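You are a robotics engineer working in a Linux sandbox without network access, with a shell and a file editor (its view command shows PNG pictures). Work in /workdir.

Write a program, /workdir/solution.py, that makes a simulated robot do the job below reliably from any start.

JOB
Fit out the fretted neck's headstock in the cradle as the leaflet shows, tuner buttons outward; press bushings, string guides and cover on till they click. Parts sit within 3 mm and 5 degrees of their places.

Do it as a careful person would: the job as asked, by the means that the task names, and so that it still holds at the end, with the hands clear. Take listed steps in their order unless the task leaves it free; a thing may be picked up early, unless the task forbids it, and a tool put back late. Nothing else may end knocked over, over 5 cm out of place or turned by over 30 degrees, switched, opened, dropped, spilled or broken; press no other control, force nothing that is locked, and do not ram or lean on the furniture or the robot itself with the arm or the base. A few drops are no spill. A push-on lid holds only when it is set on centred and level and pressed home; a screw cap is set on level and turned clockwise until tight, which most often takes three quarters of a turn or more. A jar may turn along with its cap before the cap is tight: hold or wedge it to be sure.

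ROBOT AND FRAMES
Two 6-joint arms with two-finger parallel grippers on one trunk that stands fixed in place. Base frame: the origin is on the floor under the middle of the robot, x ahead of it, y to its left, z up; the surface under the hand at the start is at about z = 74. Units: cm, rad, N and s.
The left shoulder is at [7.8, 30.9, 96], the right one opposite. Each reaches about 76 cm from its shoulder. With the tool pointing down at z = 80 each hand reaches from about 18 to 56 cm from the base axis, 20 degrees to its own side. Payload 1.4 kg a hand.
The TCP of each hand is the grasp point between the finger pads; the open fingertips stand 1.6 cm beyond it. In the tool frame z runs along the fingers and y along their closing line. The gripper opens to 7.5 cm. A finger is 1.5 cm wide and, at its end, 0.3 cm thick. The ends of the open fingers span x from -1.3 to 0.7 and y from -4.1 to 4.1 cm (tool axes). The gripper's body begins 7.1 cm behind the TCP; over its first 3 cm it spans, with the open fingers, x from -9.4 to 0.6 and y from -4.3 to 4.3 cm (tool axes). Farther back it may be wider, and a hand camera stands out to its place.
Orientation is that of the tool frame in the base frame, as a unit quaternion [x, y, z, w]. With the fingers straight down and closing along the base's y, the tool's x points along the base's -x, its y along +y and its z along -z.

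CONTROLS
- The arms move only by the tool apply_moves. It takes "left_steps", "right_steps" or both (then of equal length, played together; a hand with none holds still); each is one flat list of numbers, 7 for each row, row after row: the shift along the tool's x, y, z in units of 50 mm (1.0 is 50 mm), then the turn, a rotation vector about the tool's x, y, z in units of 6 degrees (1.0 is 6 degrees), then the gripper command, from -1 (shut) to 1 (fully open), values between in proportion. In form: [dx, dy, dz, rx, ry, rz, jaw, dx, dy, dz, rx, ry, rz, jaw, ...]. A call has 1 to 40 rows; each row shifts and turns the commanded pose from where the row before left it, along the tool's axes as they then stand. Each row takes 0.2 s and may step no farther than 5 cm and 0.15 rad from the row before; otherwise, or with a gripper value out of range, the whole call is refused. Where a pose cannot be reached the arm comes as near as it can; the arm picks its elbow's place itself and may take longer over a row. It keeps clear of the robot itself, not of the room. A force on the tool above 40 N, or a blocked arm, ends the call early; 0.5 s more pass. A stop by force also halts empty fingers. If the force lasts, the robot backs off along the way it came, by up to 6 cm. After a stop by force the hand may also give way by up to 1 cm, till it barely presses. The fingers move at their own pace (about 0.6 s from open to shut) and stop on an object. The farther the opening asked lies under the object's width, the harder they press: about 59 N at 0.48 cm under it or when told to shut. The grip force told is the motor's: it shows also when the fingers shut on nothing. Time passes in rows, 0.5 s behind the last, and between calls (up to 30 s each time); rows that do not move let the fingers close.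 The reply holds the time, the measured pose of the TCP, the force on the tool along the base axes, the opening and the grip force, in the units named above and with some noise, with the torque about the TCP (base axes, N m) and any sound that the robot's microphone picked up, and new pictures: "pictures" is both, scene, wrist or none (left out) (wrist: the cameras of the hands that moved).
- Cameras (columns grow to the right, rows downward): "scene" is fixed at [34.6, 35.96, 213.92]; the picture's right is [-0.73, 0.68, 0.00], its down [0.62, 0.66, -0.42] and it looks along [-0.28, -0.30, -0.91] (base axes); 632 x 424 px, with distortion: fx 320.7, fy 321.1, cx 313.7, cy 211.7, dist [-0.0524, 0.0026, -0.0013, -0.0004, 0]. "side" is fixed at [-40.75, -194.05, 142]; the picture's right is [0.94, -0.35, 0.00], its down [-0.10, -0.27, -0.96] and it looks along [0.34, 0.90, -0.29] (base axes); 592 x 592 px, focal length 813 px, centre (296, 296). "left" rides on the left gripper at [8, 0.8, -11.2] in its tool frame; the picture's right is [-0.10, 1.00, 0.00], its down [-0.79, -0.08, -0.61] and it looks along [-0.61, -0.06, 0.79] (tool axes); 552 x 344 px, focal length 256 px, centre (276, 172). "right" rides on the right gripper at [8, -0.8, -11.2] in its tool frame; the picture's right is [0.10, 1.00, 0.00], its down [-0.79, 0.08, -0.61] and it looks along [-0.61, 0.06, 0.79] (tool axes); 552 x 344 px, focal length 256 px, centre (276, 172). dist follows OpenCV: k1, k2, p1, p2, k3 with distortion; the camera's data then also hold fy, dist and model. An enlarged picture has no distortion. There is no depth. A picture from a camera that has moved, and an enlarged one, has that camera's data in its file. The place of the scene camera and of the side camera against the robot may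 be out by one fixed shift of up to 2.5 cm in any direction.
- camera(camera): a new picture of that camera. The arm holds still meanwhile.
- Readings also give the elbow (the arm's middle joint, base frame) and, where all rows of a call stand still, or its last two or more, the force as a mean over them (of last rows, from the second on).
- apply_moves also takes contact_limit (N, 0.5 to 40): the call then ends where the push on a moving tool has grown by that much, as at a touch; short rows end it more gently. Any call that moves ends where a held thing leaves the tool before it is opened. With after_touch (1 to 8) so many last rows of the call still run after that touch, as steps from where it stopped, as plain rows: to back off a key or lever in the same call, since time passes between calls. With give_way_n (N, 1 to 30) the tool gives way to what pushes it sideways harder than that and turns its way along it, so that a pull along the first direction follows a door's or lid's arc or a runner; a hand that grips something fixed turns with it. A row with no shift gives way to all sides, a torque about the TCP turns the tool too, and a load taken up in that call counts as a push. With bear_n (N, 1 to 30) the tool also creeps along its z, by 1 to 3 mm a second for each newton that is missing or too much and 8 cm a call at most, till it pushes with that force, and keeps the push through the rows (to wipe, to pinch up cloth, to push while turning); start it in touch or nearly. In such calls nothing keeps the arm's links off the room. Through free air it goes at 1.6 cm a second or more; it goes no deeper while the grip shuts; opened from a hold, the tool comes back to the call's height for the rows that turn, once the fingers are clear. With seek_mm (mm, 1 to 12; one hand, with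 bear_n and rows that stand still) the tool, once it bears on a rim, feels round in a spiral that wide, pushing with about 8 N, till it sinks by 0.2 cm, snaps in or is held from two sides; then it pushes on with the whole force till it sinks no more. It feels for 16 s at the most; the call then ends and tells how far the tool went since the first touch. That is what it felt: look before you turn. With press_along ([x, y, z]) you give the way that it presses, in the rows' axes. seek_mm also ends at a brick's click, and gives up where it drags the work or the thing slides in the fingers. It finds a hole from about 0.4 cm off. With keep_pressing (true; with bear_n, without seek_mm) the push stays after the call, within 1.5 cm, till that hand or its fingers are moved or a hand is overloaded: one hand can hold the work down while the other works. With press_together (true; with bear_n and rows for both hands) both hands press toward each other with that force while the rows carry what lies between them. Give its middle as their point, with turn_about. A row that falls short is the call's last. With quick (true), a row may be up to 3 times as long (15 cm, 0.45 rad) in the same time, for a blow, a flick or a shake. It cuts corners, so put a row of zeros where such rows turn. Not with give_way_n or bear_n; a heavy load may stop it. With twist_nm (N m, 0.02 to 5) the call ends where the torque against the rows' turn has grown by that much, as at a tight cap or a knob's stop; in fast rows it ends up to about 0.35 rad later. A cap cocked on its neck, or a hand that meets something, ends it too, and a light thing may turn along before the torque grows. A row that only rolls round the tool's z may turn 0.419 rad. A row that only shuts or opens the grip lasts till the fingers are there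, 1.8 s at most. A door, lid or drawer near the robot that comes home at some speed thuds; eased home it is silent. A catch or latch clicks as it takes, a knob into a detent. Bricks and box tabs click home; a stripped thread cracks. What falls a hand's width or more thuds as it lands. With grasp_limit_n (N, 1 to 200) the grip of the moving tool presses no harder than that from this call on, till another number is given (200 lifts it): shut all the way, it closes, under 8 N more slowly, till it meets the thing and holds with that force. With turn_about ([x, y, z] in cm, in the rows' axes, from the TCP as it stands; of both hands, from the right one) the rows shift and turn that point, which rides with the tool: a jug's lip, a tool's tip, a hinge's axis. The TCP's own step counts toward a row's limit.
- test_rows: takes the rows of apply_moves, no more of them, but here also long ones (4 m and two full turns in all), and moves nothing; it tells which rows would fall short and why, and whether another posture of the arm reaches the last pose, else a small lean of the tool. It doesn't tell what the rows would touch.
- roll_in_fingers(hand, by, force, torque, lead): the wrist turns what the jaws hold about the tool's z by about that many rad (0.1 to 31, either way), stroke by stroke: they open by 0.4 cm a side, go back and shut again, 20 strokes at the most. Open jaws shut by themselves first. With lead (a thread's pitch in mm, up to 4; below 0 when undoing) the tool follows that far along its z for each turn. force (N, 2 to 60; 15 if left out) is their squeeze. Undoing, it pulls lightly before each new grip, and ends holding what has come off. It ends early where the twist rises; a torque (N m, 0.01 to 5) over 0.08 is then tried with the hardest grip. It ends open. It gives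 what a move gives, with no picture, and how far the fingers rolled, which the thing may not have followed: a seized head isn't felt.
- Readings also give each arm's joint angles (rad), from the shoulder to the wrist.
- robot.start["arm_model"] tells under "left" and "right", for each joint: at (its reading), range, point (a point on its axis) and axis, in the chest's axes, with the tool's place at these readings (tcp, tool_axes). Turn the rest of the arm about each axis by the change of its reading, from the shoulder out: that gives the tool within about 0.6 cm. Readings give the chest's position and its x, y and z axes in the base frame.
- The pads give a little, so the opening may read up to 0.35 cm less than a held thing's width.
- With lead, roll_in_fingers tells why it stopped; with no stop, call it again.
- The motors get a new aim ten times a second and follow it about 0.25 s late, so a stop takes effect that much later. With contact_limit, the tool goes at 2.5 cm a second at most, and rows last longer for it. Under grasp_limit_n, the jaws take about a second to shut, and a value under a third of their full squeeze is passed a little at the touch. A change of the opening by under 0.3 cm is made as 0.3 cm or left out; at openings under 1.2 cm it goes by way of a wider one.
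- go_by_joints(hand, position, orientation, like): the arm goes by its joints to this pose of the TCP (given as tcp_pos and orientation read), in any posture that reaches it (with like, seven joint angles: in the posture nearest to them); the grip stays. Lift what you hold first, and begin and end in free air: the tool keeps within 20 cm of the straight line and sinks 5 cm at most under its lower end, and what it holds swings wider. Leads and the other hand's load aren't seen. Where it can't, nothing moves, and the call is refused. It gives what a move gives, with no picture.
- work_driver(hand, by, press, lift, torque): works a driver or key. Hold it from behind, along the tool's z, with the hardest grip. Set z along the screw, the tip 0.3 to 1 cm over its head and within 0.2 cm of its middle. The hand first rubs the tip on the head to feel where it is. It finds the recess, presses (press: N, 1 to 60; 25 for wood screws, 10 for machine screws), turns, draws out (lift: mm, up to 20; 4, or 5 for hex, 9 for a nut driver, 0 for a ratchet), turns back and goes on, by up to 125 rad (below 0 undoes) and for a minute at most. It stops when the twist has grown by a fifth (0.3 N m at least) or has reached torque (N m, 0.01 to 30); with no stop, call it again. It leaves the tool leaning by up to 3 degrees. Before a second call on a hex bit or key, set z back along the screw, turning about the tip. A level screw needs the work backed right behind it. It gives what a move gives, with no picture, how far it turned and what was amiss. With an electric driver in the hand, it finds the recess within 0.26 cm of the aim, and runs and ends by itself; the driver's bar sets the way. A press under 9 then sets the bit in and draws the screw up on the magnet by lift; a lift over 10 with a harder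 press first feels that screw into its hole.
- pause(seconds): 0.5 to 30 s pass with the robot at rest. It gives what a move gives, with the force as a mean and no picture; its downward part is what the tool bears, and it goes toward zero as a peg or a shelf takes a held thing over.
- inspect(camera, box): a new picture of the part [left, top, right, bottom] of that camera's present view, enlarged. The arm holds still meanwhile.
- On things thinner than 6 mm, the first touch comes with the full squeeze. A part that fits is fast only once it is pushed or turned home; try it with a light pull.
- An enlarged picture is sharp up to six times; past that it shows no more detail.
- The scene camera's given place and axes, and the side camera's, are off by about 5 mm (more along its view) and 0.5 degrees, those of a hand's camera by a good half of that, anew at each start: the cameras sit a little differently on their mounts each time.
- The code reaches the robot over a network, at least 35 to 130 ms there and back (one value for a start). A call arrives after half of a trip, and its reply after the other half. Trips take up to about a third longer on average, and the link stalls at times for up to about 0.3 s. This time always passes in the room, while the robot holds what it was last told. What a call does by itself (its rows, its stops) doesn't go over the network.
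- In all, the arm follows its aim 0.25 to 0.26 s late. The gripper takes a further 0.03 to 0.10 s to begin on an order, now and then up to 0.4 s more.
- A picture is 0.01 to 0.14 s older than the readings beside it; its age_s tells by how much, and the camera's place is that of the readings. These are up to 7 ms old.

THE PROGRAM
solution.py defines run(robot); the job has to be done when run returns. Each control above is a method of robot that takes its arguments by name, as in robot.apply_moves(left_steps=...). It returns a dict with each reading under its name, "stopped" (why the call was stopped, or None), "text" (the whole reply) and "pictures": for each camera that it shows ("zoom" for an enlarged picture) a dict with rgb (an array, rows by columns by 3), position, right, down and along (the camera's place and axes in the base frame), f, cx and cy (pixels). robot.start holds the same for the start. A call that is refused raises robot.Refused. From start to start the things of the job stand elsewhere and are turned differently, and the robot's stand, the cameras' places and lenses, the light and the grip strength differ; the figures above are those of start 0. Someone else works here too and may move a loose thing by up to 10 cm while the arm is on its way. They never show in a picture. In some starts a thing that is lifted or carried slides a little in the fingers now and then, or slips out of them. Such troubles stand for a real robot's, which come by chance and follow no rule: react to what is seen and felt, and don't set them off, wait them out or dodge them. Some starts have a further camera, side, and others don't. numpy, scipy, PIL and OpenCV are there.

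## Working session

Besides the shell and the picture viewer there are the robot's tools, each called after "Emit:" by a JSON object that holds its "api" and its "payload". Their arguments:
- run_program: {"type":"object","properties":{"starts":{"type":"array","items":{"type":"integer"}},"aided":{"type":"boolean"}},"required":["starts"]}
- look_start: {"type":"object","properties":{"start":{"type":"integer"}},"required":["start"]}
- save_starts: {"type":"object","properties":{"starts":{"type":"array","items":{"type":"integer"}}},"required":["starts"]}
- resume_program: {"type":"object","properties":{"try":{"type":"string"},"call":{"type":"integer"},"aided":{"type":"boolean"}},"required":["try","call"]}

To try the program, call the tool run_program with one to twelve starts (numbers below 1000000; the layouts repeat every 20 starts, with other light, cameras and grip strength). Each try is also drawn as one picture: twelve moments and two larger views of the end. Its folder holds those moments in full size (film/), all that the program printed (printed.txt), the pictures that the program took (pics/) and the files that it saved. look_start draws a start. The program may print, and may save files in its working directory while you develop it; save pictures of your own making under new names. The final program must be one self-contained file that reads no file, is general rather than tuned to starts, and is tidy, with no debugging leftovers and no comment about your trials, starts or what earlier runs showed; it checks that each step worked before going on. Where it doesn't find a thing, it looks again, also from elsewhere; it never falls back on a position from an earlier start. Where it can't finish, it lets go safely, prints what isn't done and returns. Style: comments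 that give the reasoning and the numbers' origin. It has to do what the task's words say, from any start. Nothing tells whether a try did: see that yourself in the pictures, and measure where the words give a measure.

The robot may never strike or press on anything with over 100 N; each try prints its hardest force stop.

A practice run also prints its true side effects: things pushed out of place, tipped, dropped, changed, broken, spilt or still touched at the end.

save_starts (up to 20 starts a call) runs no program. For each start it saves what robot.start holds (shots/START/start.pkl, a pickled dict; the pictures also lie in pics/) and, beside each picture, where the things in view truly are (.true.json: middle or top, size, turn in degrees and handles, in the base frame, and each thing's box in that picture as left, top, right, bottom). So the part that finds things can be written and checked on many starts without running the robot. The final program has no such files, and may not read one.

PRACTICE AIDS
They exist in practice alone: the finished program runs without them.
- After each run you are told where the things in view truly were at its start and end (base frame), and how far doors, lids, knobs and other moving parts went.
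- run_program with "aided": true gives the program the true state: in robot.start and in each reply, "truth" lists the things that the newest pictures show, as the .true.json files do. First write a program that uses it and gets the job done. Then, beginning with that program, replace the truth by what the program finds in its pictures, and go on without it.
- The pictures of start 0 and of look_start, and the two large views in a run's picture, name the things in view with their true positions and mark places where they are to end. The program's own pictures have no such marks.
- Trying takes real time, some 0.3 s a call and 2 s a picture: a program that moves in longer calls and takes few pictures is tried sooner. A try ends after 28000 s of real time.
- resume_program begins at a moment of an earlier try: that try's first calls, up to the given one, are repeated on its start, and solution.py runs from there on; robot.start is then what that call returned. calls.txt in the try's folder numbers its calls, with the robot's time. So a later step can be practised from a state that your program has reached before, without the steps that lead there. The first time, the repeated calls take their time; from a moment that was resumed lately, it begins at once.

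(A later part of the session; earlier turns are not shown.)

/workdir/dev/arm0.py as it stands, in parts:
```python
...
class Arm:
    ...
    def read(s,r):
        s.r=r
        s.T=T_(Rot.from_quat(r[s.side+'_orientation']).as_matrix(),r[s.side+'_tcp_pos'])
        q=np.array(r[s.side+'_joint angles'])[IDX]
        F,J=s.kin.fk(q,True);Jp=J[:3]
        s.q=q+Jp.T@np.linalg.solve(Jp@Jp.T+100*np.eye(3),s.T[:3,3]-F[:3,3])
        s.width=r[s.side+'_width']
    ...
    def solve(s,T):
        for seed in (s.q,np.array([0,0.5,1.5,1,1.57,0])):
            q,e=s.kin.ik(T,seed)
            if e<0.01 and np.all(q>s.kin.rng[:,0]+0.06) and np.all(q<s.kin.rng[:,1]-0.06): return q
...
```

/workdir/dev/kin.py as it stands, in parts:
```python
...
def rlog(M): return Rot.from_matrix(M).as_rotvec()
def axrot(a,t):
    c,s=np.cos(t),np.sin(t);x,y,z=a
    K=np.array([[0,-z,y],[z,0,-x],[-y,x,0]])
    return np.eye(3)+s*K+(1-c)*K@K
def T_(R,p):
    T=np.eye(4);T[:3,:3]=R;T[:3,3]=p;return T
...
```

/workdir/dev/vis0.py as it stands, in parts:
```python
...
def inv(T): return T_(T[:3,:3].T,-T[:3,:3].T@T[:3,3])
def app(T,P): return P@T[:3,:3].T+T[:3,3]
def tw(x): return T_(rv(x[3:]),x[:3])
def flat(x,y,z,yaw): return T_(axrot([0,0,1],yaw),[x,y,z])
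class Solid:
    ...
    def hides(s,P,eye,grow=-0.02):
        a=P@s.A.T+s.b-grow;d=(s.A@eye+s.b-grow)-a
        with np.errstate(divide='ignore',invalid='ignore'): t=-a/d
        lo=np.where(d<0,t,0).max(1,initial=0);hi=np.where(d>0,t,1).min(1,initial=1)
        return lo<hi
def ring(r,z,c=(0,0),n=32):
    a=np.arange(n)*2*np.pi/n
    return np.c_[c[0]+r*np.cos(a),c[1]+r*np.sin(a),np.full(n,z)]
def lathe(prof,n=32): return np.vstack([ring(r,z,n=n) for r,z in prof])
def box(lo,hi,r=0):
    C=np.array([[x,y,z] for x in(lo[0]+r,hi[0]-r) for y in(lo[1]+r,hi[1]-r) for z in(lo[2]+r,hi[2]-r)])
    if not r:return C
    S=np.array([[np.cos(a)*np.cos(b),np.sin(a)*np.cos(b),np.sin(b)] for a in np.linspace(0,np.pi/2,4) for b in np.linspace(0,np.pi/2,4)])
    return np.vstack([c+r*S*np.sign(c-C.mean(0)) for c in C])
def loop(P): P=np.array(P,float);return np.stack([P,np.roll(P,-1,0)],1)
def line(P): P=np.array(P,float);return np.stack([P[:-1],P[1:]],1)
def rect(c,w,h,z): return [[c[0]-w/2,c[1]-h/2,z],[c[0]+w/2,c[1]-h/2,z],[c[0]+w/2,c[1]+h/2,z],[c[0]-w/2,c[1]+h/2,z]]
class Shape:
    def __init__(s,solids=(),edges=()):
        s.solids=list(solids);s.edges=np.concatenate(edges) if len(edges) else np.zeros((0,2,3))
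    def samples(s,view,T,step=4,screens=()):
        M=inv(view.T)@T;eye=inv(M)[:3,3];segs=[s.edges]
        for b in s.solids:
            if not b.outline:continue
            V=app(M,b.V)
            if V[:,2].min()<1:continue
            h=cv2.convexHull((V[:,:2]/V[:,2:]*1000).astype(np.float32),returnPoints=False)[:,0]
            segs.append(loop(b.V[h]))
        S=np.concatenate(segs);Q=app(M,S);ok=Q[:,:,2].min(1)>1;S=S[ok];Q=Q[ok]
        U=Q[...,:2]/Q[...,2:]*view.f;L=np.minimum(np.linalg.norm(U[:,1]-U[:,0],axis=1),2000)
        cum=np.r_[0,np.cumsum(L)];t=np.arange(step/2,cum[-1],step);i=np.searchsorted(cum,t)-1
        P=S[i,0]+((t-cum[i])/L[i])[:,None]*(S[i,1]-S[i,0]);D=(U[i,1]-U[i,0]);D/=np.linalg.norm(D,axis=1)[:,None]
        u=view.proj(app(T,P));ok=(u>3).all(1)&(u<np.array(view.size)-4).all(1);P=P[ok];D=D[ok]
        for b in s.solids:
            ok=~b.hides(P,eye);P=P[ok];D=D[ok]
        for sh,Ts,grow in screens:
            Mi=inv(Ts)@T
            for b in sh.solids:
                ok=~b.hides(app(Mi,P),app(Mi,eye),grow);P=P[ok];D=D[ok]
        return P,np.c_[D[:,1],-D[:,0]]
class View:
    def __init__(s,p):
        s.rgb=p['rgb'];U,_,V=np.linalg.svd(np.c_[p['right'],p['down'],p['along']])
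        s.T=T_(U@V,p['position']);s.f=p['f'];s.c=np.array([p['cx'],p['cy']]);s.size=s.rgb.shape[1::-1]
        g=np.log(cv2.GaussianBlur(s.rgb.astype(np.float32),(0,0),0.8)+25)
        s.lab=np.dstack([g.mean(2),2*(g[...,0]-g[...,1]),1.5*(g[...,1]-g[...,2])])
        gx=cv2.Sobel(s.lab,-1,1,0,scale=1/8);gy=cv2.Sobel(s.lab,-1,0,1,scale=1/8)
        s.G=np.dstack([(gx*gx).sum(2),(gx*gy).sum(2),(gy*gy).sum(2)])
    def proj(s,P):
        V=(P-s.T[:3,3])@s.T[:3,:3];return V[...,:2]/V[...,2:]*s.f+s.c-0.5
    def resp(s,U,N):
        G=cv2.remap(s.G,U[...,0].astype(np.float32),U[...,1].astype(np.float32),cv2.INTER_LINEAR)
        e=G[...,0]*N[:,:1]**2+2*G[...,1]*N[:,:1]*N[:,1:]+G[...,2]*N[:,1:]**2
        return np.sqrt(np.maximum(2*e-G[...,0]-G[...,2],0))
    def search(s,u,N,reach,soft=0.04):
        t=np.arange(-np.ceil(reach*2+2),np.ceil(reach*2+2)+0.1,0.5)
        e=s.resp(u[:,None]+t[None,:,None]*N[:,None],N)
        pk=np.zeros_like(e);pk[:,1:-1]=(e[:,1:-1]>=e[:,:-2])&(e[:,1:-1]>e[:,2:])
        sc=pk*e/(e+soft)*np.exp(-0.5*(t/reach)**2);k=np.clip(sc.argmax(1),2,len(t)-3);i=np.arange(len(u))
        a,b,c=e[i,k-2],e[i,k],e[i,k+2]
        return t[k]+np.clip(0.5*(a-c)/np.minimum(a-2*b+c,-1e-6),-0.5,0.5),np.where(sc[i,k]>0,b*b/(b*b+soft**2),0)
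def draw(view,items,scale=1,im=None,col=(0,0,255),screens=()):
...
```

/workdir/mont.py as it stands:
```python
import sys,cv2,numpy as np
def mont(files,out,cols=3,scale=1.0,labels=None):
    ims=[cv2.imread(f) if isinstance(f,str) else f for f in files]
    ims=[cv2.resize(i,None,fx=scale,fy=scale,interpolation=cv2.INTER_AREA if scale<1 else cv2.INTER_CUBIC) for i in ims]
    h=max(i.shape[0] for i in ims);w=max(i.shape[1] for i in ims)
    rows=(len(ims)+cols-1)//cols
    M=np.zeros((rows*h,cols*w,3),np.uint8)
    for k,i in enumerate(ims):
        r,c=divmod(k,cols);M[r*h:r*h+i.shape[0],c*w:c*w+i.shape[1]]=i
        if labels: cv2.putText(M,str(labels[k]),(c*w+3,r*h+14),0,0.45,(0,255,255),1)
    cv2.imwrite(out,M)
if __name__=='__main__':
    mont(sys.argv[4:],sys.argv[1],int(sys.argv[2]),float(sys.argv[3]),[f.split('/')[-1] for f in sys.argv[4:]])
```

View /workdir/v/a.png

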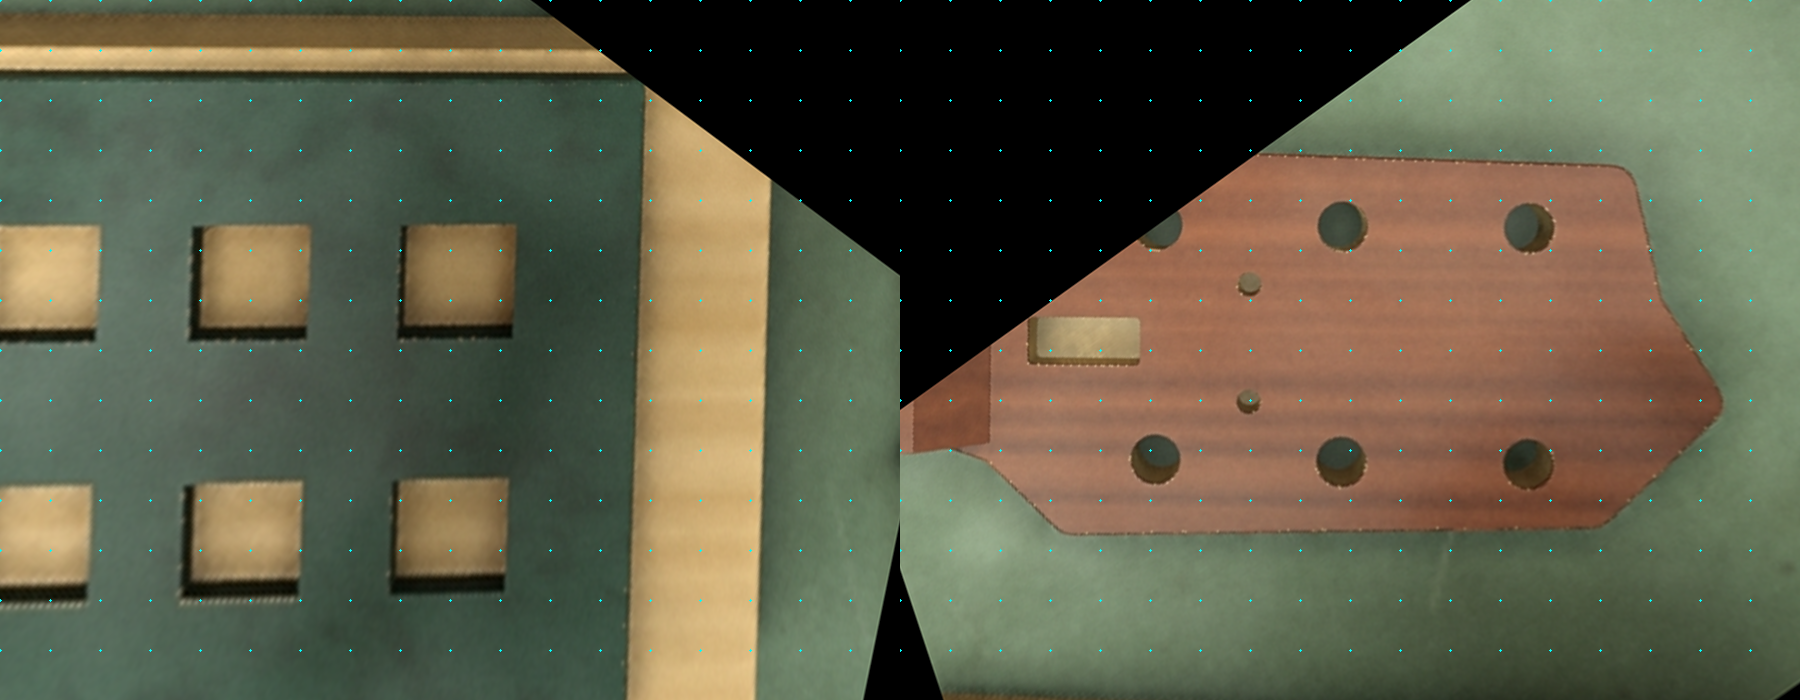

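```bash
cd /workdir; python3 - <<'E'
import re
s=open('dev/vis0.py').read()
a=s.index('class Shape:');b=s.index('class View:')
s=s[:a]+'''class Shape:
    def __init__(s,solids=(),edges=()):
        s.solids=list(solids);E=np.concatenate(edges) if len(edges) else np.zeros((0,2,3))
        s.V=np.vstack([E.reshape(-1,3)]+[b.V for b in s.solids]);s.E=np.arange(2*len(E)).reshape(-1,2)
    def samples(s,view,T,step=4,screens=(),index=False):
        M=inv(view.T)@T;eye=inv(M)[:3,3];segs=[s.E];Q=app(M,s.V);U=Q[:,:2]/np.maximum(Q[:,2:],0.1)*view.f;k=s.E.size
        for b in s.solids:
            n=len(b.V)
            if b.outline and Q[k:k+n,2].min()>1:
                h=k+cv2.convexHull(U[k:k+n].astype(np.float32),returnPoints=False)[:,0];segs.append(np.c_[h,np.roll(h,-1)])
            k+=n
        S=np.concatenate(segs);S=S[Q[S,2].min(1)>1];D=U[S[:,1]]-U[S[:,0]];L=np.clip(np.linalg.norm(D,axis=1),1e-6,3000)
        cum=np.r_[0,np.cumsum(L)];t=np.arange(step/2,cum[-1],step);i=np.searchsorted(cum,t)-1
        S=S[i];D=D[i]/np.linalg.norm(D[i],axis=1)[:,None];a=(t-cum[i])/L[i]
        z0,z1=Q[S[:,0],2],Q[S[:,1],2];a=(a*z0/(a*z0+(1-a)*z1))[:,None]
        P=s.V[S[:,0]]*(1-a)+s.V[S[:,1]]*a
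        u=view.proj(app(T,P));k=np.flatnonzero((u>3).all(1)&(u<np.array(view.size)-4).all(1))
        for b in s.solids: k=k[~b.hides(P[k],eye)]
        for sh,Ts,grow in screens:
            Mi=inv(Ts)@T
            for b in sh.solids: k=k[~b.hides(app(Mi,P[k]),app(Mi,eye),grow)]
        N=np.c_[D[k,1],-D[k,0]]
        return (S[k],a[k],N) if index else (P[k],N)
'''+s[b:]
s=s.replace("    def search(s,u,N","""    def votes(s,u,N,reach,cell,soft=0.04):
        key=(cell,soft)
        if key not in s.maps:
            M=[]
            for a in np.arange(8)*np.pi/8:
                c,n=np.cos(a),np.sin(a);e=np.maximum(s.G@np.float32([c*c-n*n,4*c*n,n*n-c*c]),0)
                e=cv2.dilate(e/(e+soft**2),np.ones((cell|1,cell|1),np.uint8))
                e=cv2.resize(e,None,fx=1/cell,fy=1/cell,interpolation=cv2.INTER_AREA)
                M.append(e-cv2.blur(e,(15,15)))
            s.maps[key]=np.array(M)
        n=int(np.ceil(reach/cell));M=np.pad(s.maps[key],((0,0),(n+1,n+1),(n+1,n+1)));acc=np.zeros((2*n+1,2*n+1),np.float32)
        o=np.round(np.arctan2(N[:,1],N[:,0])*8/np.pi).astype(int)%8;g=np.round((u+0.5)/cell-0.5).astype(int)+1
        for k,(x,y) in zip(o,g):
            w=M[k,y:y+2*n+1,x:x+2*n+1]
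            if w.shape==acc.shape: acc+=w
        y,x=np.unravel_index(acc.argmax(),acc.shape)
        return acc.max(),np.array([x-n,y-n])*cell
    def search(s,u,N""").replace("        s.rgb=p['rgb'];","        s.maps={};s.rgb=p['rgb'];")
open('dev/vis0.py','w').write(s)
E
cat > dev/geo0.py <<'E'
from vis0 import *
G0=dict(
 # cradle
 bt=1.8,bw=6.6,be=10.1,pt=0.4,pa=-7.5,pb=7.5,pw=5.9,pitch=4.0,row=2.5,pk=2.2,
 # neck
 hz=1.55,hr=0.52,gx=-2.0,gy=1.25,gr=0.22,cx=-5.5,cl=2.4,cw=1.0,nx=21.6,hpitch=4.0,hrow=2.5,
 o1x=-6.0,o1y=4.0,o2x=5.8,o2y=3.8,o0x=-7.6,o0y=2.4,o3x=6.8,o3y=0.85,o4x=8.3,o4y=-1.4,o5x=5.6,o5y=-3.8,o6x=-6.0,o6y=-4.0,
 # machine head
 mb=1.0,mby=1.0,mh=1.2,mr=0.1,mc=0.42,mch=1.55,mp=0.3,mph=3.65,mpt=0.2,mtop=3.8,ms=0.22,msz=0.6,bx=0.9,by0=2.2,by1=3.4,bz0=0.3,bz1=0.9,br=0.25,
 # bushing
 us=0.48,ush=0.65,uf=0.75,ufh=1.0,ut=0.6,uth=1.2,ub=0.34,
 # guide
 qp=0.17,qph=0.65,qs=0.35,qsh=0.95,qf=0.6,qfh=1.5,qt=0.45,qth=1.7,
 # cover
 vl=1.7,vw=0.95,vz0=0.6,vz1=1.2,vr=0.2,vtl=1.1,vtw=0.45,vc=0.85,
 # nut
 nl=2.15,nw=0.3,nh=1.15,nr=0.04,
 # block
 kt=1.4,kw=5.2,kl=7.8)
def shapes(g):
    class o:pass
    o.__dict__
    g=type('g',(),g);S={}
    pk=[(i*g.pitch,j*g.row) for i in(-1,0,1) for j in(-1,1)];zt=g.bt+g.pt
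    def slab(x0,x1,y0,y1): return Solid(box((x0,y0,g.bt),(x1,y1,zt)),False)
    h=g.pk/2
    so=[Solid(box((g.be-69,-g.bw,0),(g.be,g.bw,g.bt)),False)]
    so+=[slab(g.pa,g.pb,a,b) for a,b in((-g.pw,-g.row-h),(-g.row+h,g.row-h),(g.row+h,g.pw))]
    so+=[slab(a,b,-g.pw,g.pw) for a,b in((g.pa,-g.pitch-h),(-g.pitch+h,-h),(h,g.pitch-h),(g.pitch+h,g.pb))]
    c=((g.pa+g.pb)/2,0)
    S['neck cradle']=Shape(so,[loop(rect(p,g.pk,g.pk,z)) for p in pk for z in(g.bt,zt)]+[loop(rect(c,g.pb-g.pa,2*g.pw,z)) for z in(g.bt,zt)]+[line([[x,y,z] for x,y in((-20,-g.bw),(g.be,-g.bw),(g.be,g.bw),(-20,g.bw))]) for z in(0,g.bt)])
    z=g.hz
    S['fretted neck']=Shape([],[loop(ring(g.hr,z,(i*g.hpitch,j*g.hrow),24)) for i in(-1,0,1) for j in(-1,1)]+[loop(ring(g.gr,z,(g.gx,j*g.gy),16)) for j in(-1,1)]+[loop(rect((g.cx,0),g.cl,g.cw,z)),
       line([[g.o0x,g.o0y,z],[g.o1x,g.o1y,z],[g.o2x,g.o2y,z],[g.o3x,g.o3y,z],[g.o4x,g.o4y,z],[g.o5x,g.o5y,z],[g.o6x,g.o6y,z],[g.o0x,-g.o0y,z]])])
    sh=lathe([(g.ms,g.mby),(g.ms,g.by0+0.05)],12)[:,[0,2,1]]+[0,0,g.msz]
    S['machine head']=Shape([Solid(box((-g.mb,-g.mby,0),(g.mb,g.mby,g.mh),g.mr)),Solid(lathe([(g.mc,g.mh-0.05),(g.mc,g.mch)],20)),Solid(lathe([(g.mp,g.mch-0.05),(g.mp,g.mph),(g.mpt,g.mtop)],20)),Solid(sh),Solid(box((-g.bx,g.by0,g.bz0),(g.bx,g.by1,g.bz1),g.br))])
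    S['tuner bushing']=Shape([Solid(lathe([(g.us,0),(g.us,g.ush+0.05)])),Solid(lathe([(g.uf,g.ush),(g.uf,g.ufh),(g.ut,g.uth)]))],[loop(ring(g.ub,g.uth)),loop(ring(g.ut,g.uth))])
    S['string guide']=Shape([Solid(lathe([(g.qp*0.6,0),(g.qp,0.07),(g.qp,g.qph+0.05)],16)),Solid(lathe([(g.qs,g.qph),(g.qs,g.qsh+0.05)],24)),Solid(lathe([(g.qf,g.qsh),(g.qf,g.qfh),(g.qt,g.qth)]))],[loop(ring(g.qt,g.qth)),loop(ring(g.qf,g.qfh))])
    def stad(d,z):
        a=np.linspace(0,np.pi/2,8);r=g.vc-d
        return np.vstack([np.c_[sx*(g.vl-g.vc+r*np.cos(a)),sy*(g.vw-g.vc+r*np.sin(a)),np.full(8,z)] for sx in(-1,1) for sy in(-1,1)])
    S['truss rod cover']=Shape([Solid(box((-g.vtl,-g.vtw,0),(g.vtl,g.vtw,g.vz0+0.05))),Solid(np.vstack([stad(0,g.vz0)]+[stad(g.vr*(1-np.cos(a)),g.vz1-g.vr*(1-np.sin(a))) for a in np.linspace(0,np.pi/2,4)]))])
    S['slotted bone nut']=Shape([Solid(box((-g.nw,-g.nl,0),(g.nw,g.nl,g.nh),g.nr))])
    S['bushing block']=Shape([Solid(box((-g.kw,-g.kl,0),(g.kw,g.kl,g.kt)))],[loop(rect((0,0),2*g.kw,2*g.kl,g.kt))])
    return S
def true_pose(t,g,extra=None):
    n=t['name'];c=np.array(t['centre']);y=np.radians(t['yaw']);z0=75.4 if t['foot_top_z'][0]>75 else 74.
    if extra is not None: c=c+np.r_[extra[:2],0];y=y+extra[2]
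    if n=='neck cradle': return flat(c[0],c[1],74,y+np.pi)@flat(34.5-g['be'],0,0,0)
    if n=='fretted neck': return flat(c[0],c[1],74,y+np.pi)@flat(g['nx']+2.1,0,0,0)
    if n=='machine head': return flat(c[0],c[1],z0,y)@flat(0,-1.2,0,0)
    if t['tilt']>20: return flat(c[0],c[1],c[2],y+GY)@T_(axrot([0,1,0],np.radians(t['tilt'])),[0,0,0])@flat(0,0,-t['size'][2]/2,0)
    return flat(c[0],c[1],z0,y)
GY=0
def finger(sgn,w):
    P=[(0.6,1.6,0.3),(-0.5,1.6,0.3),(0.6,-6,3),(-7,-6,3)]
    return Solid([[x,sgn*(w/2+k*t),z] for x,z,t in P for k in(0,1)],False)
def hand(w): return Shape([finger(1,w),finger(-1,w),Solid(box((-9.4,-9,-14),(0.8,9,-6)),False)])
E
cat > ba0.py <<'E'
import sys,pickle;sys.path.insert(0,'dev')
from geo0 import *
from mont import mont
import geo0
def load():
    pics=[];things={}
    am,log=pickle.load(open('runs/008_start0/log.pkl','rb'))
    for i,(h,q,qc,qr,T,p,tr) in enumerate(log): pics.append(dict(s=0,h=h,q=q,qc=qc,T=T,p=p,tr=tr,name='a%d'%i))
    am2,log=pickle.load(open('runs/009_start0/log.pkl','rb'))
    for k,(h,q,T,p,tr,_) in log.items():
        if 'fing' not in k: pics.append(dict(s=0,h=h,q=q,qc=None,T=T,p=p,tr=tr,name=k))
    am3,log=pickle.load(open('runs/008_start3/log.pkl','rb'))
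    for i,(h,q,qc,qr,T,p,tr) in enumerate(log): pics.append(dict(s=3,h=h,q=q,qc=qc,T=T,p=p,tr=tr,name='b%d'%i))
    for p in pics:
        for t in p['tr']: things[(p['s'],t['name'],tuple(t['centre']))]=t
    things.setdefault((3,'neck cradle'),None);things.pop((3,'neck cradle'))
    return pics,things,{0:am,3:am3}
if __name__=='__main__':
    pics,things,am=load();S=shapes(G0)
    print([k for k in things if k[1] in('neck cradle','bushing block')])
    out={};ims=[]
    for p in pics:
        v=View(p['p']);items=[(S[k[1]],true_pose(t,G0)) for k,t in things.items() if k[0]==p['s'] and k[1]!='string guide']
        scr=[(hand(7.5),p['T'],0.7)];T0=v.T.copy()
        if '_z' in p['name']:
            out[p['name']]=out[p['name'].split('_z')[0]].copy();continue
        P=[];N=[]
        for sh,T in items:
            a,b=sh.samples(v,T,3,scr);P.append(app(T,a));N.append(b)
        P=np.vstack(P);N=np.vstack(N);best=(-1,)
        for roll in np.radians(np.arange(-6,7,1.5)):
            for dz in(-1.6,-.8,0,.8,1.6):
                v.T=T0@tw([0,0,dz,0,0,roll]);sc,d=v.votes(v.proj(P),N,40,3)
                if sc>best[0]:best=(sc,v.T@tw([0,0,0,d[1]/v.f,-d[0]/v.f,0]))
        v.T=best[1]
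        for reach in(6,5,4,3,3,2,2,1.5,1.5):
            P=[];N=[]
            for sh,T in items:
                a,b=sh.samples(v,T,3,scr);P.append(app(T,a));N.append(b)
            P=np.vstack(P);N=np.vstack(N);u=v.proj(P);t,w=v.search(u,N,reach);w=w/(1+(t/reach)**2);Tv=v.T;J=[]
            for k in range(6):
                v.T=Tv@tw(np.eye(6)[k]*1e-4);J.append(((v.proj(P)-u)*N).sum(1)/1e-4)
            J=np.array(J).T;v.T=Tv@tw(np.linalg.solve(J.T@(J*w[:,None])+np.diag([30,30,30,1e4,1e4,1e4]),J.T@(w*t)))
        out[p['name']]=v.T;D=v.T@inv(T0)
        print(p['name'],p['h'][0],'%.2f'%w.mean(),np.round(app(D,p['T'][:3,3])-p['T'][:3,3],1),np.round(np.degrees(rlog(D[:3,:3])),1),end=' | ')
        if p['name'] in('a0','a3','a24','b3','b24','pockets'): ims.append(draw(v,items,1.5,screens=scr))
    pickle.dump(out,open('cams0.pkl','wb'));mont(ims,'v/a.png',2)
E
time python3 ba0.py
```

```text
[(0, 'bushing block', (49.2, 16.0, 75.1)), (0, 'neck cradle', (47.8, -28.0, 76.2)), (3, 'bushing block', (54.2, 16.0, 75.1))]Traceback (most recent call last):
  File "/workdir/ba0.py", line 23, in <module>
    v=View(p['p']);items=[(S[k[1]],true_pose(t,G0)) for k,t in things.items() if k[0]==p['s'] and k[1]!='string guide']
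                           ~^^^^^^
KeyError: 'leaflet'

real	0m0.585s
user	0m0.530s
sys	0m0.161s
```

View /workdir/v/a.png

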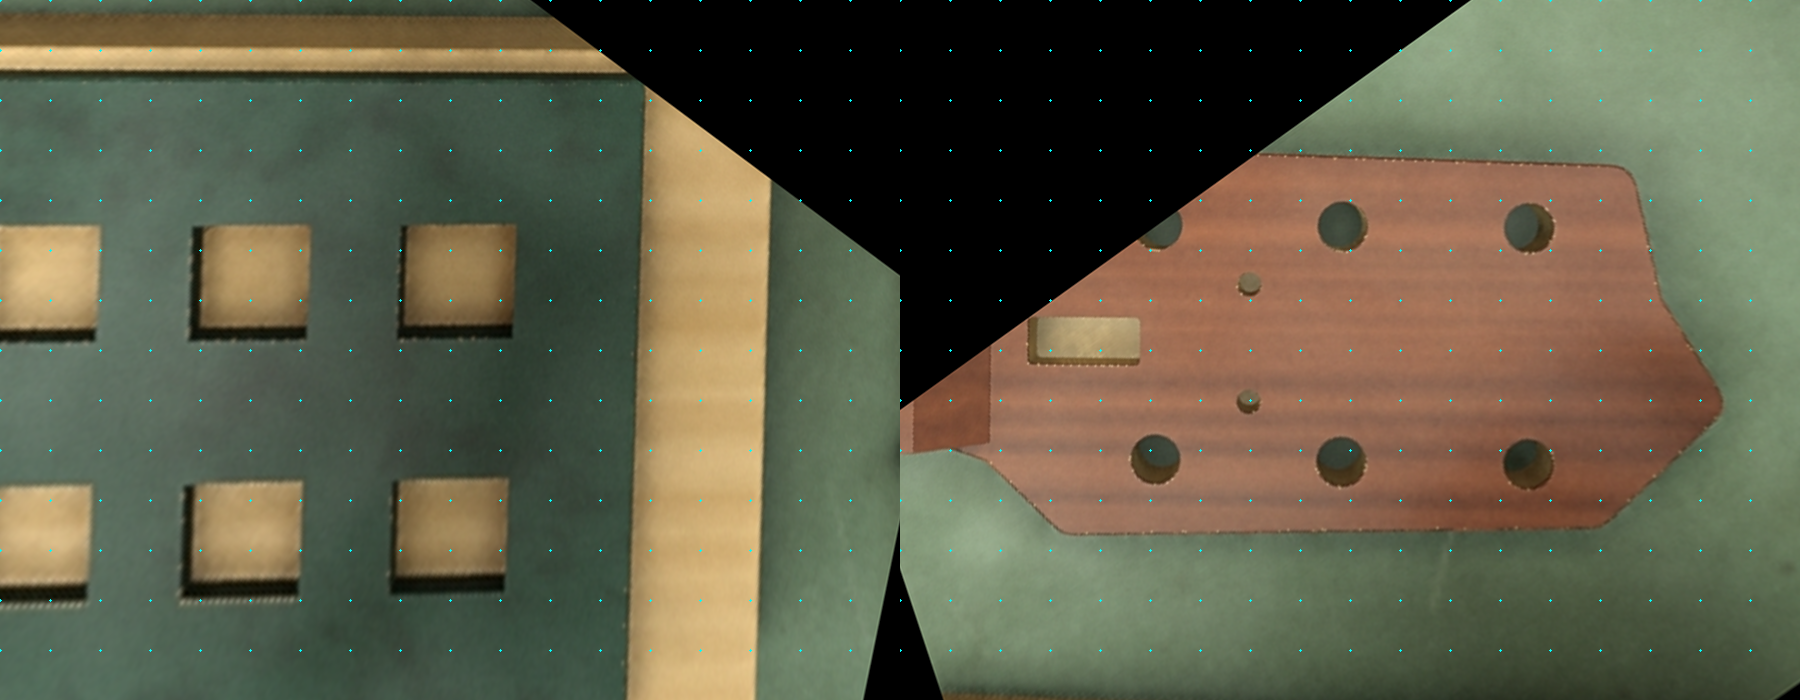

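```bash
cd /workdir; python3 - <<'E'
s=open('ba0.py').read()
s=s.replace("    things.setdefault((3,'neck cradle'),None);things.pop((3,'neck cradle'))\n","""    S=shapes(G0)
    for k in list(things):
        if k[1] not in S: 
            t=things.pop(k)
            if __name__=='__main__':print(t)
    things[(3,'neck cradle',0)]=dict(things[(0,'neck cradle',(47.8,-28.0,76.2))],centre=[52.8,-28,76.2])
""")
open('ba0.py','w').write(s)
E
time python3 ba0.py
```

```text
{'name': 'leaflet', 'centre': [65.9, 4.5, 88.3], 'size': [42.0, 14.5, 28.7], 'yaw': -90.0, 'tilt': 0, 'foot_top_z': [74.0, 102.7]}
[(0, 'bushing block', (49.2, 16.0, 75.1)), (0, 'neck cradle', (47.8, -28.0, 76.2)), (3, 'bushing block', (54.2, 16.0, 75.1)), (3, 'neck cradle', 0)]
a0 l 0.69 [ 0.7  0.8 -1. ] [2.9 0.7 1.9] | a1 l 0.68 [ 0.5  1.1 -0.6] [3.  0.6 1.1] | a2 l 0.71 [ 0.7  1.  -0.7] [ 3.1 -0.9  1.3] | a3 l 0.70 [ 0.5  1.  -0.5] [2.4 2.2 0.4] | a4 l 0.70 [ 0.7  1.1 -0.6] [ 3.3 -0.7  0.7] | a5 l 0.74 [ 0.4  0.6 -0.6] [ 3.8 -0.1  1.2] | a6 l 0.71 [ 0.1  0.6 -1. ] [3.9 1.6 0.4] | a7 l 0.67 [ 1.   1.2 -0.4] [ 2.5 -0.7  1.4] | a8 l 0.67 [ 0.9  1.1 -0.4] [2.5 1.1 1.4] | a9 l 0.68 [ 0.8  1.3 -0.8] [ 2.8 -0.5  1. ] | a10 l 0.72 [ 0.1 -0.2 -0.8] [2.4 2.3 1. ] | a11 l 0.81 [ 0.5  0.5 -0.7] [ 2.7 -0.7  0.6] | a12 l 0.79 [ 0.4  0.6 -0.7] [3.2 0.1 0.9] | a13 l 0.73 [ 0.4  0.5 -0.7] [2.8 0.9 1.2] | a14 l 0.73 [ 0.1 -0.1 -0.7] [2.9 1.9 1.1] | a15 l 0.72 [ 1.1  1.2 -0.4] [2.4 3.  0.6] | a16 l 0.66 [ 0.3  0.4 -0.9] [3.5 1.7 0.9] | a17 l 0.69 [ 1.   1.  -0.6] [2.5 2.3 0.7] | a18 l 0.73 [ 0.5  0.8 -0.6] [ 2.2 -0.6  0.8] | a19 l 0.68 [ 0.7  0.9 -0.3] [2.7 2.5 0.6] | a20 l 0.74 [ 0.4  0.5 -0.8] [3.2 1.  1.6] | a21 l 0.81 [ 0.7  0.7 -0.7] [ 2.9 -0.9  1.1] | a22 r 0.64 [ 0.2 -1.  -0.1] [-2.2  0.4  2.2] | a23 r 0.79 [-0.4 -1.3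 -1.2] [-4.1  1.6  2.3] | a24 r 0.75 [ 0.6 -0.6 -0.3] [-3.   0.5  1.9] | a25 r 0.68 [ 0.4 -0.8 -0. ] [-3.8  0.6  1.3] | a26 r 0.81 [ 0.1 -0.7 -0.2] [-2.  -0.   2.1] | a27 r 0.77 [ 0.3 -0.8 -0.3] [-3.4 -0.5  2. ] | a28 r 0.60 [ 0.3 -0.5  0.2] [-2.7  1.7  2. ] | a29 r 0.70 [ 0.2 -0.7 -0.3] [-4.  -1.2  1.6] | a30 r 0.60 [ 0.8 -0.2 -0.1] [-4.3  0.5  1.1] | a31 r 0.68 [ 0.1 -0.7 -0.2] [-2.  -0.7  1.9] | a32 r 0.75 [ 0.7 -0.6 -0.3] [-2.8  0.   1.9] | a33 r 0.65 [ 0.7 -0.5 -0.1] [-3.3  0.6  1.6] | guide r 0.67 [ 0.1 -1.3  0.2] [-0.9  1.   2.3] | head r 0.65 [ 0.7 -0.8  0.9] [-2.4  3.8  1.4] | slot r 0.64 [-0.2 -1.3  0.6] [-2.5  2.5  1.9] | slot2 r 0.60 [ 0.3 -0.8  0.8] [-0.7  2.3  2.3] | Traceback (most recent call last):
  File "/workdir/ba0.py", line 45, in <module>
    P=np.vstack(P);N=np.vstack(N);u=v.proj(P);t,w=v.search(u,N,reach);w=w/(1+(t/reach)**2);Tv=v.T;J=[]
                                                  ~~~~~~~~^^^^^^^^^^^
  File "/workdir/dev/vis0.py", line 85, in search
    e=s.resp(u[:,None]+t[None,:,None]*N[:,None],N)
  File "/workdir/dev/vis0.py", line 63, in resp
    G=cv2.remap(s.G,U[...,0].astype(np.float32),U[...,1].astype(np.float32),cv2.INTER_LINEAR)
cv2.error: OpenCV(4.12.0) /io/opencv/modules/imgproc/src/imgwarp.cpp:1703: error: (-215:Assertion failed) !_map1.empty() in function 'remap'


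real	0m9.205s
user	0m9.242s
sys	0m0.151s
```

View /workdir/v/a.png

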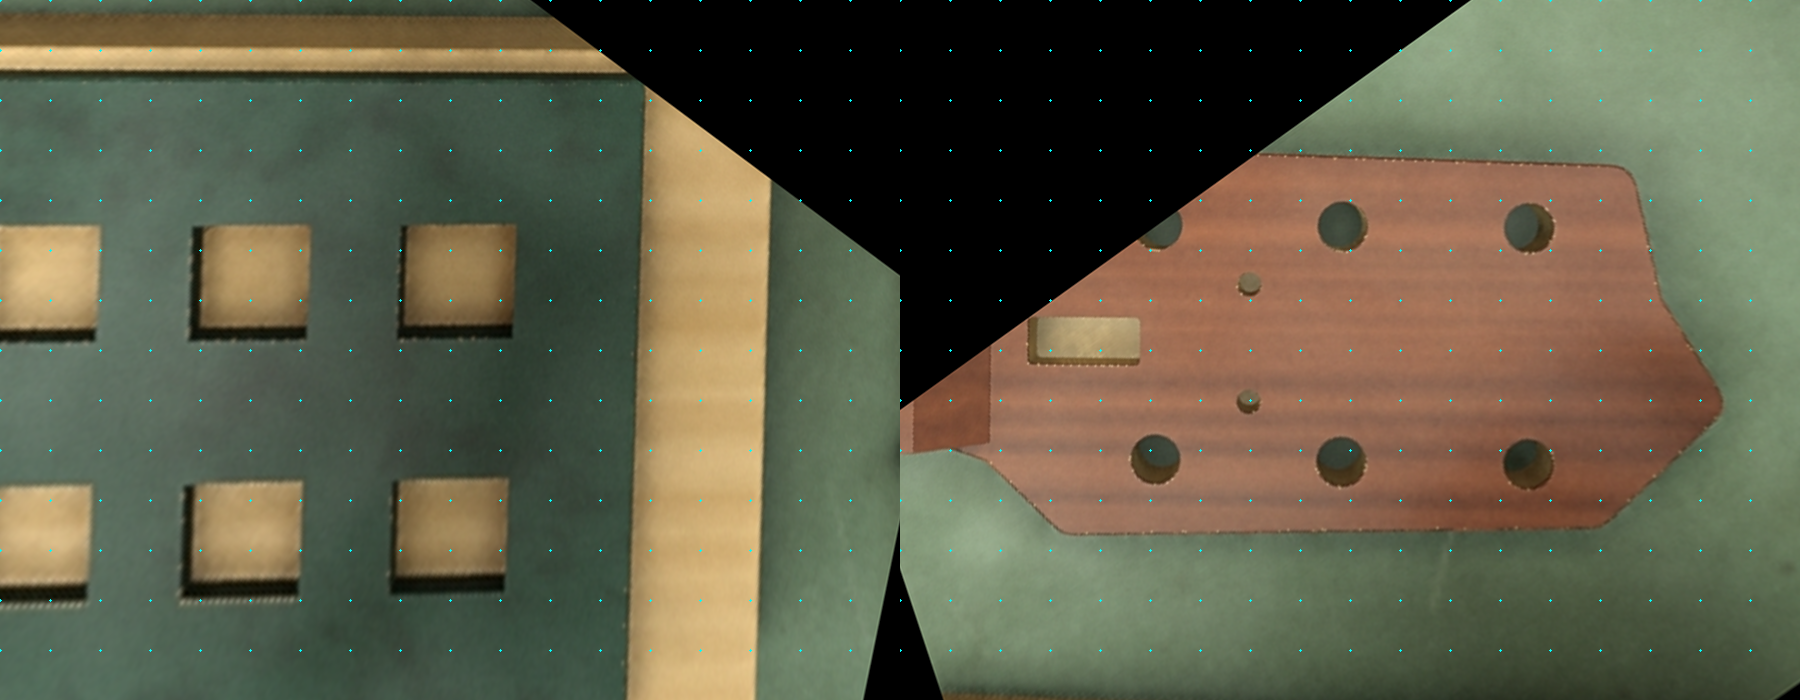

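```bash
cd /workdir; sed -i "s/if 'fing' not in k:/if not k.startswith(('fing','heel','saddle')):/; s/        print(p\['name'\],p\['h'\]\[0\]/        if 0:print(p['name'],p['h'][0]/" ba0.py; python3 ba0.py >/dev/null && cat > ba1.py <<'E'
from ba0 import *
import scipy.sparse as sp, scipy.sparse.linalg as spl,os
pics,things,am=load();cams=pickle.load(open('cams0.pkl','rb'))
g=dict(G0);keys=list(things);ex=np.zeros((len(keys),3))
if os.path.exists('ba1.pkl') and len(sys.argv)>2:
    g1,ex,cams=pickle.load(open('ba1.pkl','rb'));g.update(g1)
    for a in sys.argv[2:]:
        if '=' in a: k,v=a.split('=');g[k]=float(v)
gk=list(g);views=[View(p['p']) for p in pics]
for v,p in zip(views,pics): v.T=cams[p['name']]
nc=6*len(pics);no=3*len(keys);n=nc+no+len(gk)
for reach in eval(sys.argv[1]):
    S=shapes(g);Sd=[]
    for k in gk:
        g2=dict(g);g2[k]+=1e-3;Sd.append((g2,shapes(g2)))
    dep={nm:[j for j,(g2,S2) in enumerate(Sd) if np.abs(S2[nm].V-S[nm].V).max()>1e-9 or (gk[j],nm) in(('be','neck cradle'),('nx','fretted neck'))] for nm in S}
    H=np.zeros((n,n));b=np.zeros(n);tot=[]
    for ip,(v,p) in enumerate(zip(views,pics)):
        z=v.f/256;scr=[(hand(7.5),v.T@inv(View(p['p']).T)@p['T'] if 'Tr' not in p else v.T@p['Tr'],0.6)];p.setdefault('Tr',inv(v.T)@scr[0][1])
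        its=[(io,k) for io,k in enumerate(keys) if k[0]==p['s']]
        for io,k in its:
            t=things[k];nm=k[1];T=true_pose(t,g,ex[io]);sh=S[nm]
            oth=[(S[k2[1]],true_pose(things[k2],g,ex[i2]),0.05) for i2,k2 in its if i2!=io and k2[1] in('machine head','tuner bushing','bushing block') and np.linalg.norm(np.array(things[k2]['centre'])-T[:3,3])<12]
            I,a,N=sh.samples(v,T,3,scr+oth,True)
            if len(I)<5:continue
            pt=lambda sh_:sh_.V[I[:,0]]*(1-a)+sh_.V[I[:,1]]*a
            P=pt(sh);W=app(T,P);u=v.proj(W);rr=reach*z**0.6;d,w=v.search(u,N,rr);w=w/(1+(d/(rr/2))**2);tot.append(np.c_[d,w])
            if z<1.5:w=w*0.3
            J=[];idx=[];Tv=v.T;f=lambda W2,e:((v.proj(W2)-u)*N).sum(1)/e
            for j in range(6):
                v.T=Tv@tw(np.eye(6)[j]*1e-4);J.append(f(W,1e-4));idx.append(6*ip+j)
            v.T=Tv
            for j in range(3): J.append(f(app(true_pose(t,g,ex[io]+np.eye(3)[j]*1e-4),P),1e-4));idx.append(nc+3*io+j)
            for j in dep[nm]:
                Jj=f(app(true_pose(t,Sd[j][0],ex[io]),pt(Sd[j][1][nm])),1e-3)
                J.append(Jj);idx.append(nc+no+j)
            J=np.array(J).T;H[np.ix_(idx,idx)]+=J.T@(J*w[:,None]);b[idx]+=J.T@(w*d)
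    for ip,p in enumerate(pics):
        sl=np.arange(6*ip,6*ip+6);H[sl,sl]+=[3,3,3,1e3,1e3,1e3]
        if '_z' in p['name']:
            i0=[q['name'] for q in pics].index(p['name'].split('_z')[0]);s0=np.arange(6*i0,6*i0+6);wv=np.array([3e4]*3+[1e7]*3)
            D=inv(views[ip].T)@views[i0].T;e=np.r_[D[:3,3],rlog(D[:3,:3])]
            H[sl,sl]+=wv;H[s0,s0]+=wv;H[sl,s0]-=wv;H[s0,sl]-=wv;b[sl]+=wv*e;b[s0]-=wv*e
    wo=np.tile([2e4,2e4,3e4],len(keys));so=np.arange(nc,nc+no);H[so,so]+=wo;b[so]-=wo*ex.ravel()
    sg=np.arange(nc+no,n);H[sg,sg]+=300
    x=np.linalg.solve(H,b)
    for ip,v in enumerate(views): v.T=v.T@tw(x[6*ip:6*ip+6])
    ex+=x[so].reshape(-1,3)
    for j,k in enumerate(gk): g[k]+=x[nc+no+j]
    tot=np.vstack(tot);print(reach,'%.3f'%np.sqrt((tot[:,0]**2*tot[:,1]).sum()/tot[:,1].sum()),'%.3f'%tot[:,1].mean(),end='; ')
print();print(' '.join('%s=%.3f'%(k,g[k]) for k in gk))
pickle.dump((g,ex,{p['name']:v.T for p,v in zip(pics,views)}),open('ba1.pkl','wb'))
S=shapes(g);ims=[]
for v,p in zip(views,pics):
    if p['name'] in 'pockets_z2 head_z2 slot_z3 mh_side_z4 mh_top_z4 bush_side_z6 cover_side_z5 nut_z4 guide_z6'.split():
        ims.append(draw(v,[(S[k[1]],true_pose(things[k],g,ex[io])) for io,k in enumerate(keys) if k[0]==p['s']],1.15)[::-1,::-1])
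mont(ims,'v/a.png',3)
E
time python3 ba1.py "(5,4,4,3,3,2,2,2,1.5,1.5)"
```

```text
5 1.365 0.763; 4 0.822 0.817; 4 0.750 0.834; 3 0.656 0.798; 3 0.650 0.800; 2 0.560 0.725; 2 0.559 0.725; 2 0.558 0.726; 1.5 0.502 0.659; 1.5 0.502 0.659; 
bt=1.803 bw=6.632 be=9.744 pt=0.182 pa=-6.807 pb=7.220 pw=6.227 pitch=3.814 row=2.377 pk=2.131 hz=1.200 hr=0.500 gx=-1.908 gy=1.205 gr=0.239 cx=-5.311 cl=2.307 cw=0.964 nx=22.149 hpitch=3.812 hrow=2.411 o1x=-5.666 o1y=3.984 o2x=5.896 o2y=3.719 o0x=-7.521 o0y=2.312 o3x=6.542 o3y=1.003 o4x=7.875 o4y=-1.209 o5x=5.337 o5y=-3.679 o6x=-5.665 o6y=-3.985 mb=0.964 mby=0.967 mh=1.040 mr=0.097 mc=0.444 mch=1.437 mp=0.291 mph=3.510 mpt=0.217 mtop=3.755 ms=0.217 msz=0.700 bx=0.905 by0=2.207 by1=3.403 bz0=0.421 bz1=1.050 br=0.271 us=0.437 ush=0.742 uf=0.731 ufh=1.049 ut=0.624 uth=1.205 ub=0.320 qp=0.253 qph=0.292 qs=0.325 qsh=0.861 qf=0.438 qfh=1.247 qt=0.013 qth=1.726 vl=1.695 vw=0.955 vz0=0.657 vz1=1.168 vr=0.165 vtl=1.082 vtw=0.385 vc=0.906 nl=2.126 nw=0.277 nh=1.116 nr=-0.006 kt=1.299 kw=5.204 kl=7.858
real	0m43.202s
user	0m42.522s
sys	0m0.864s
```

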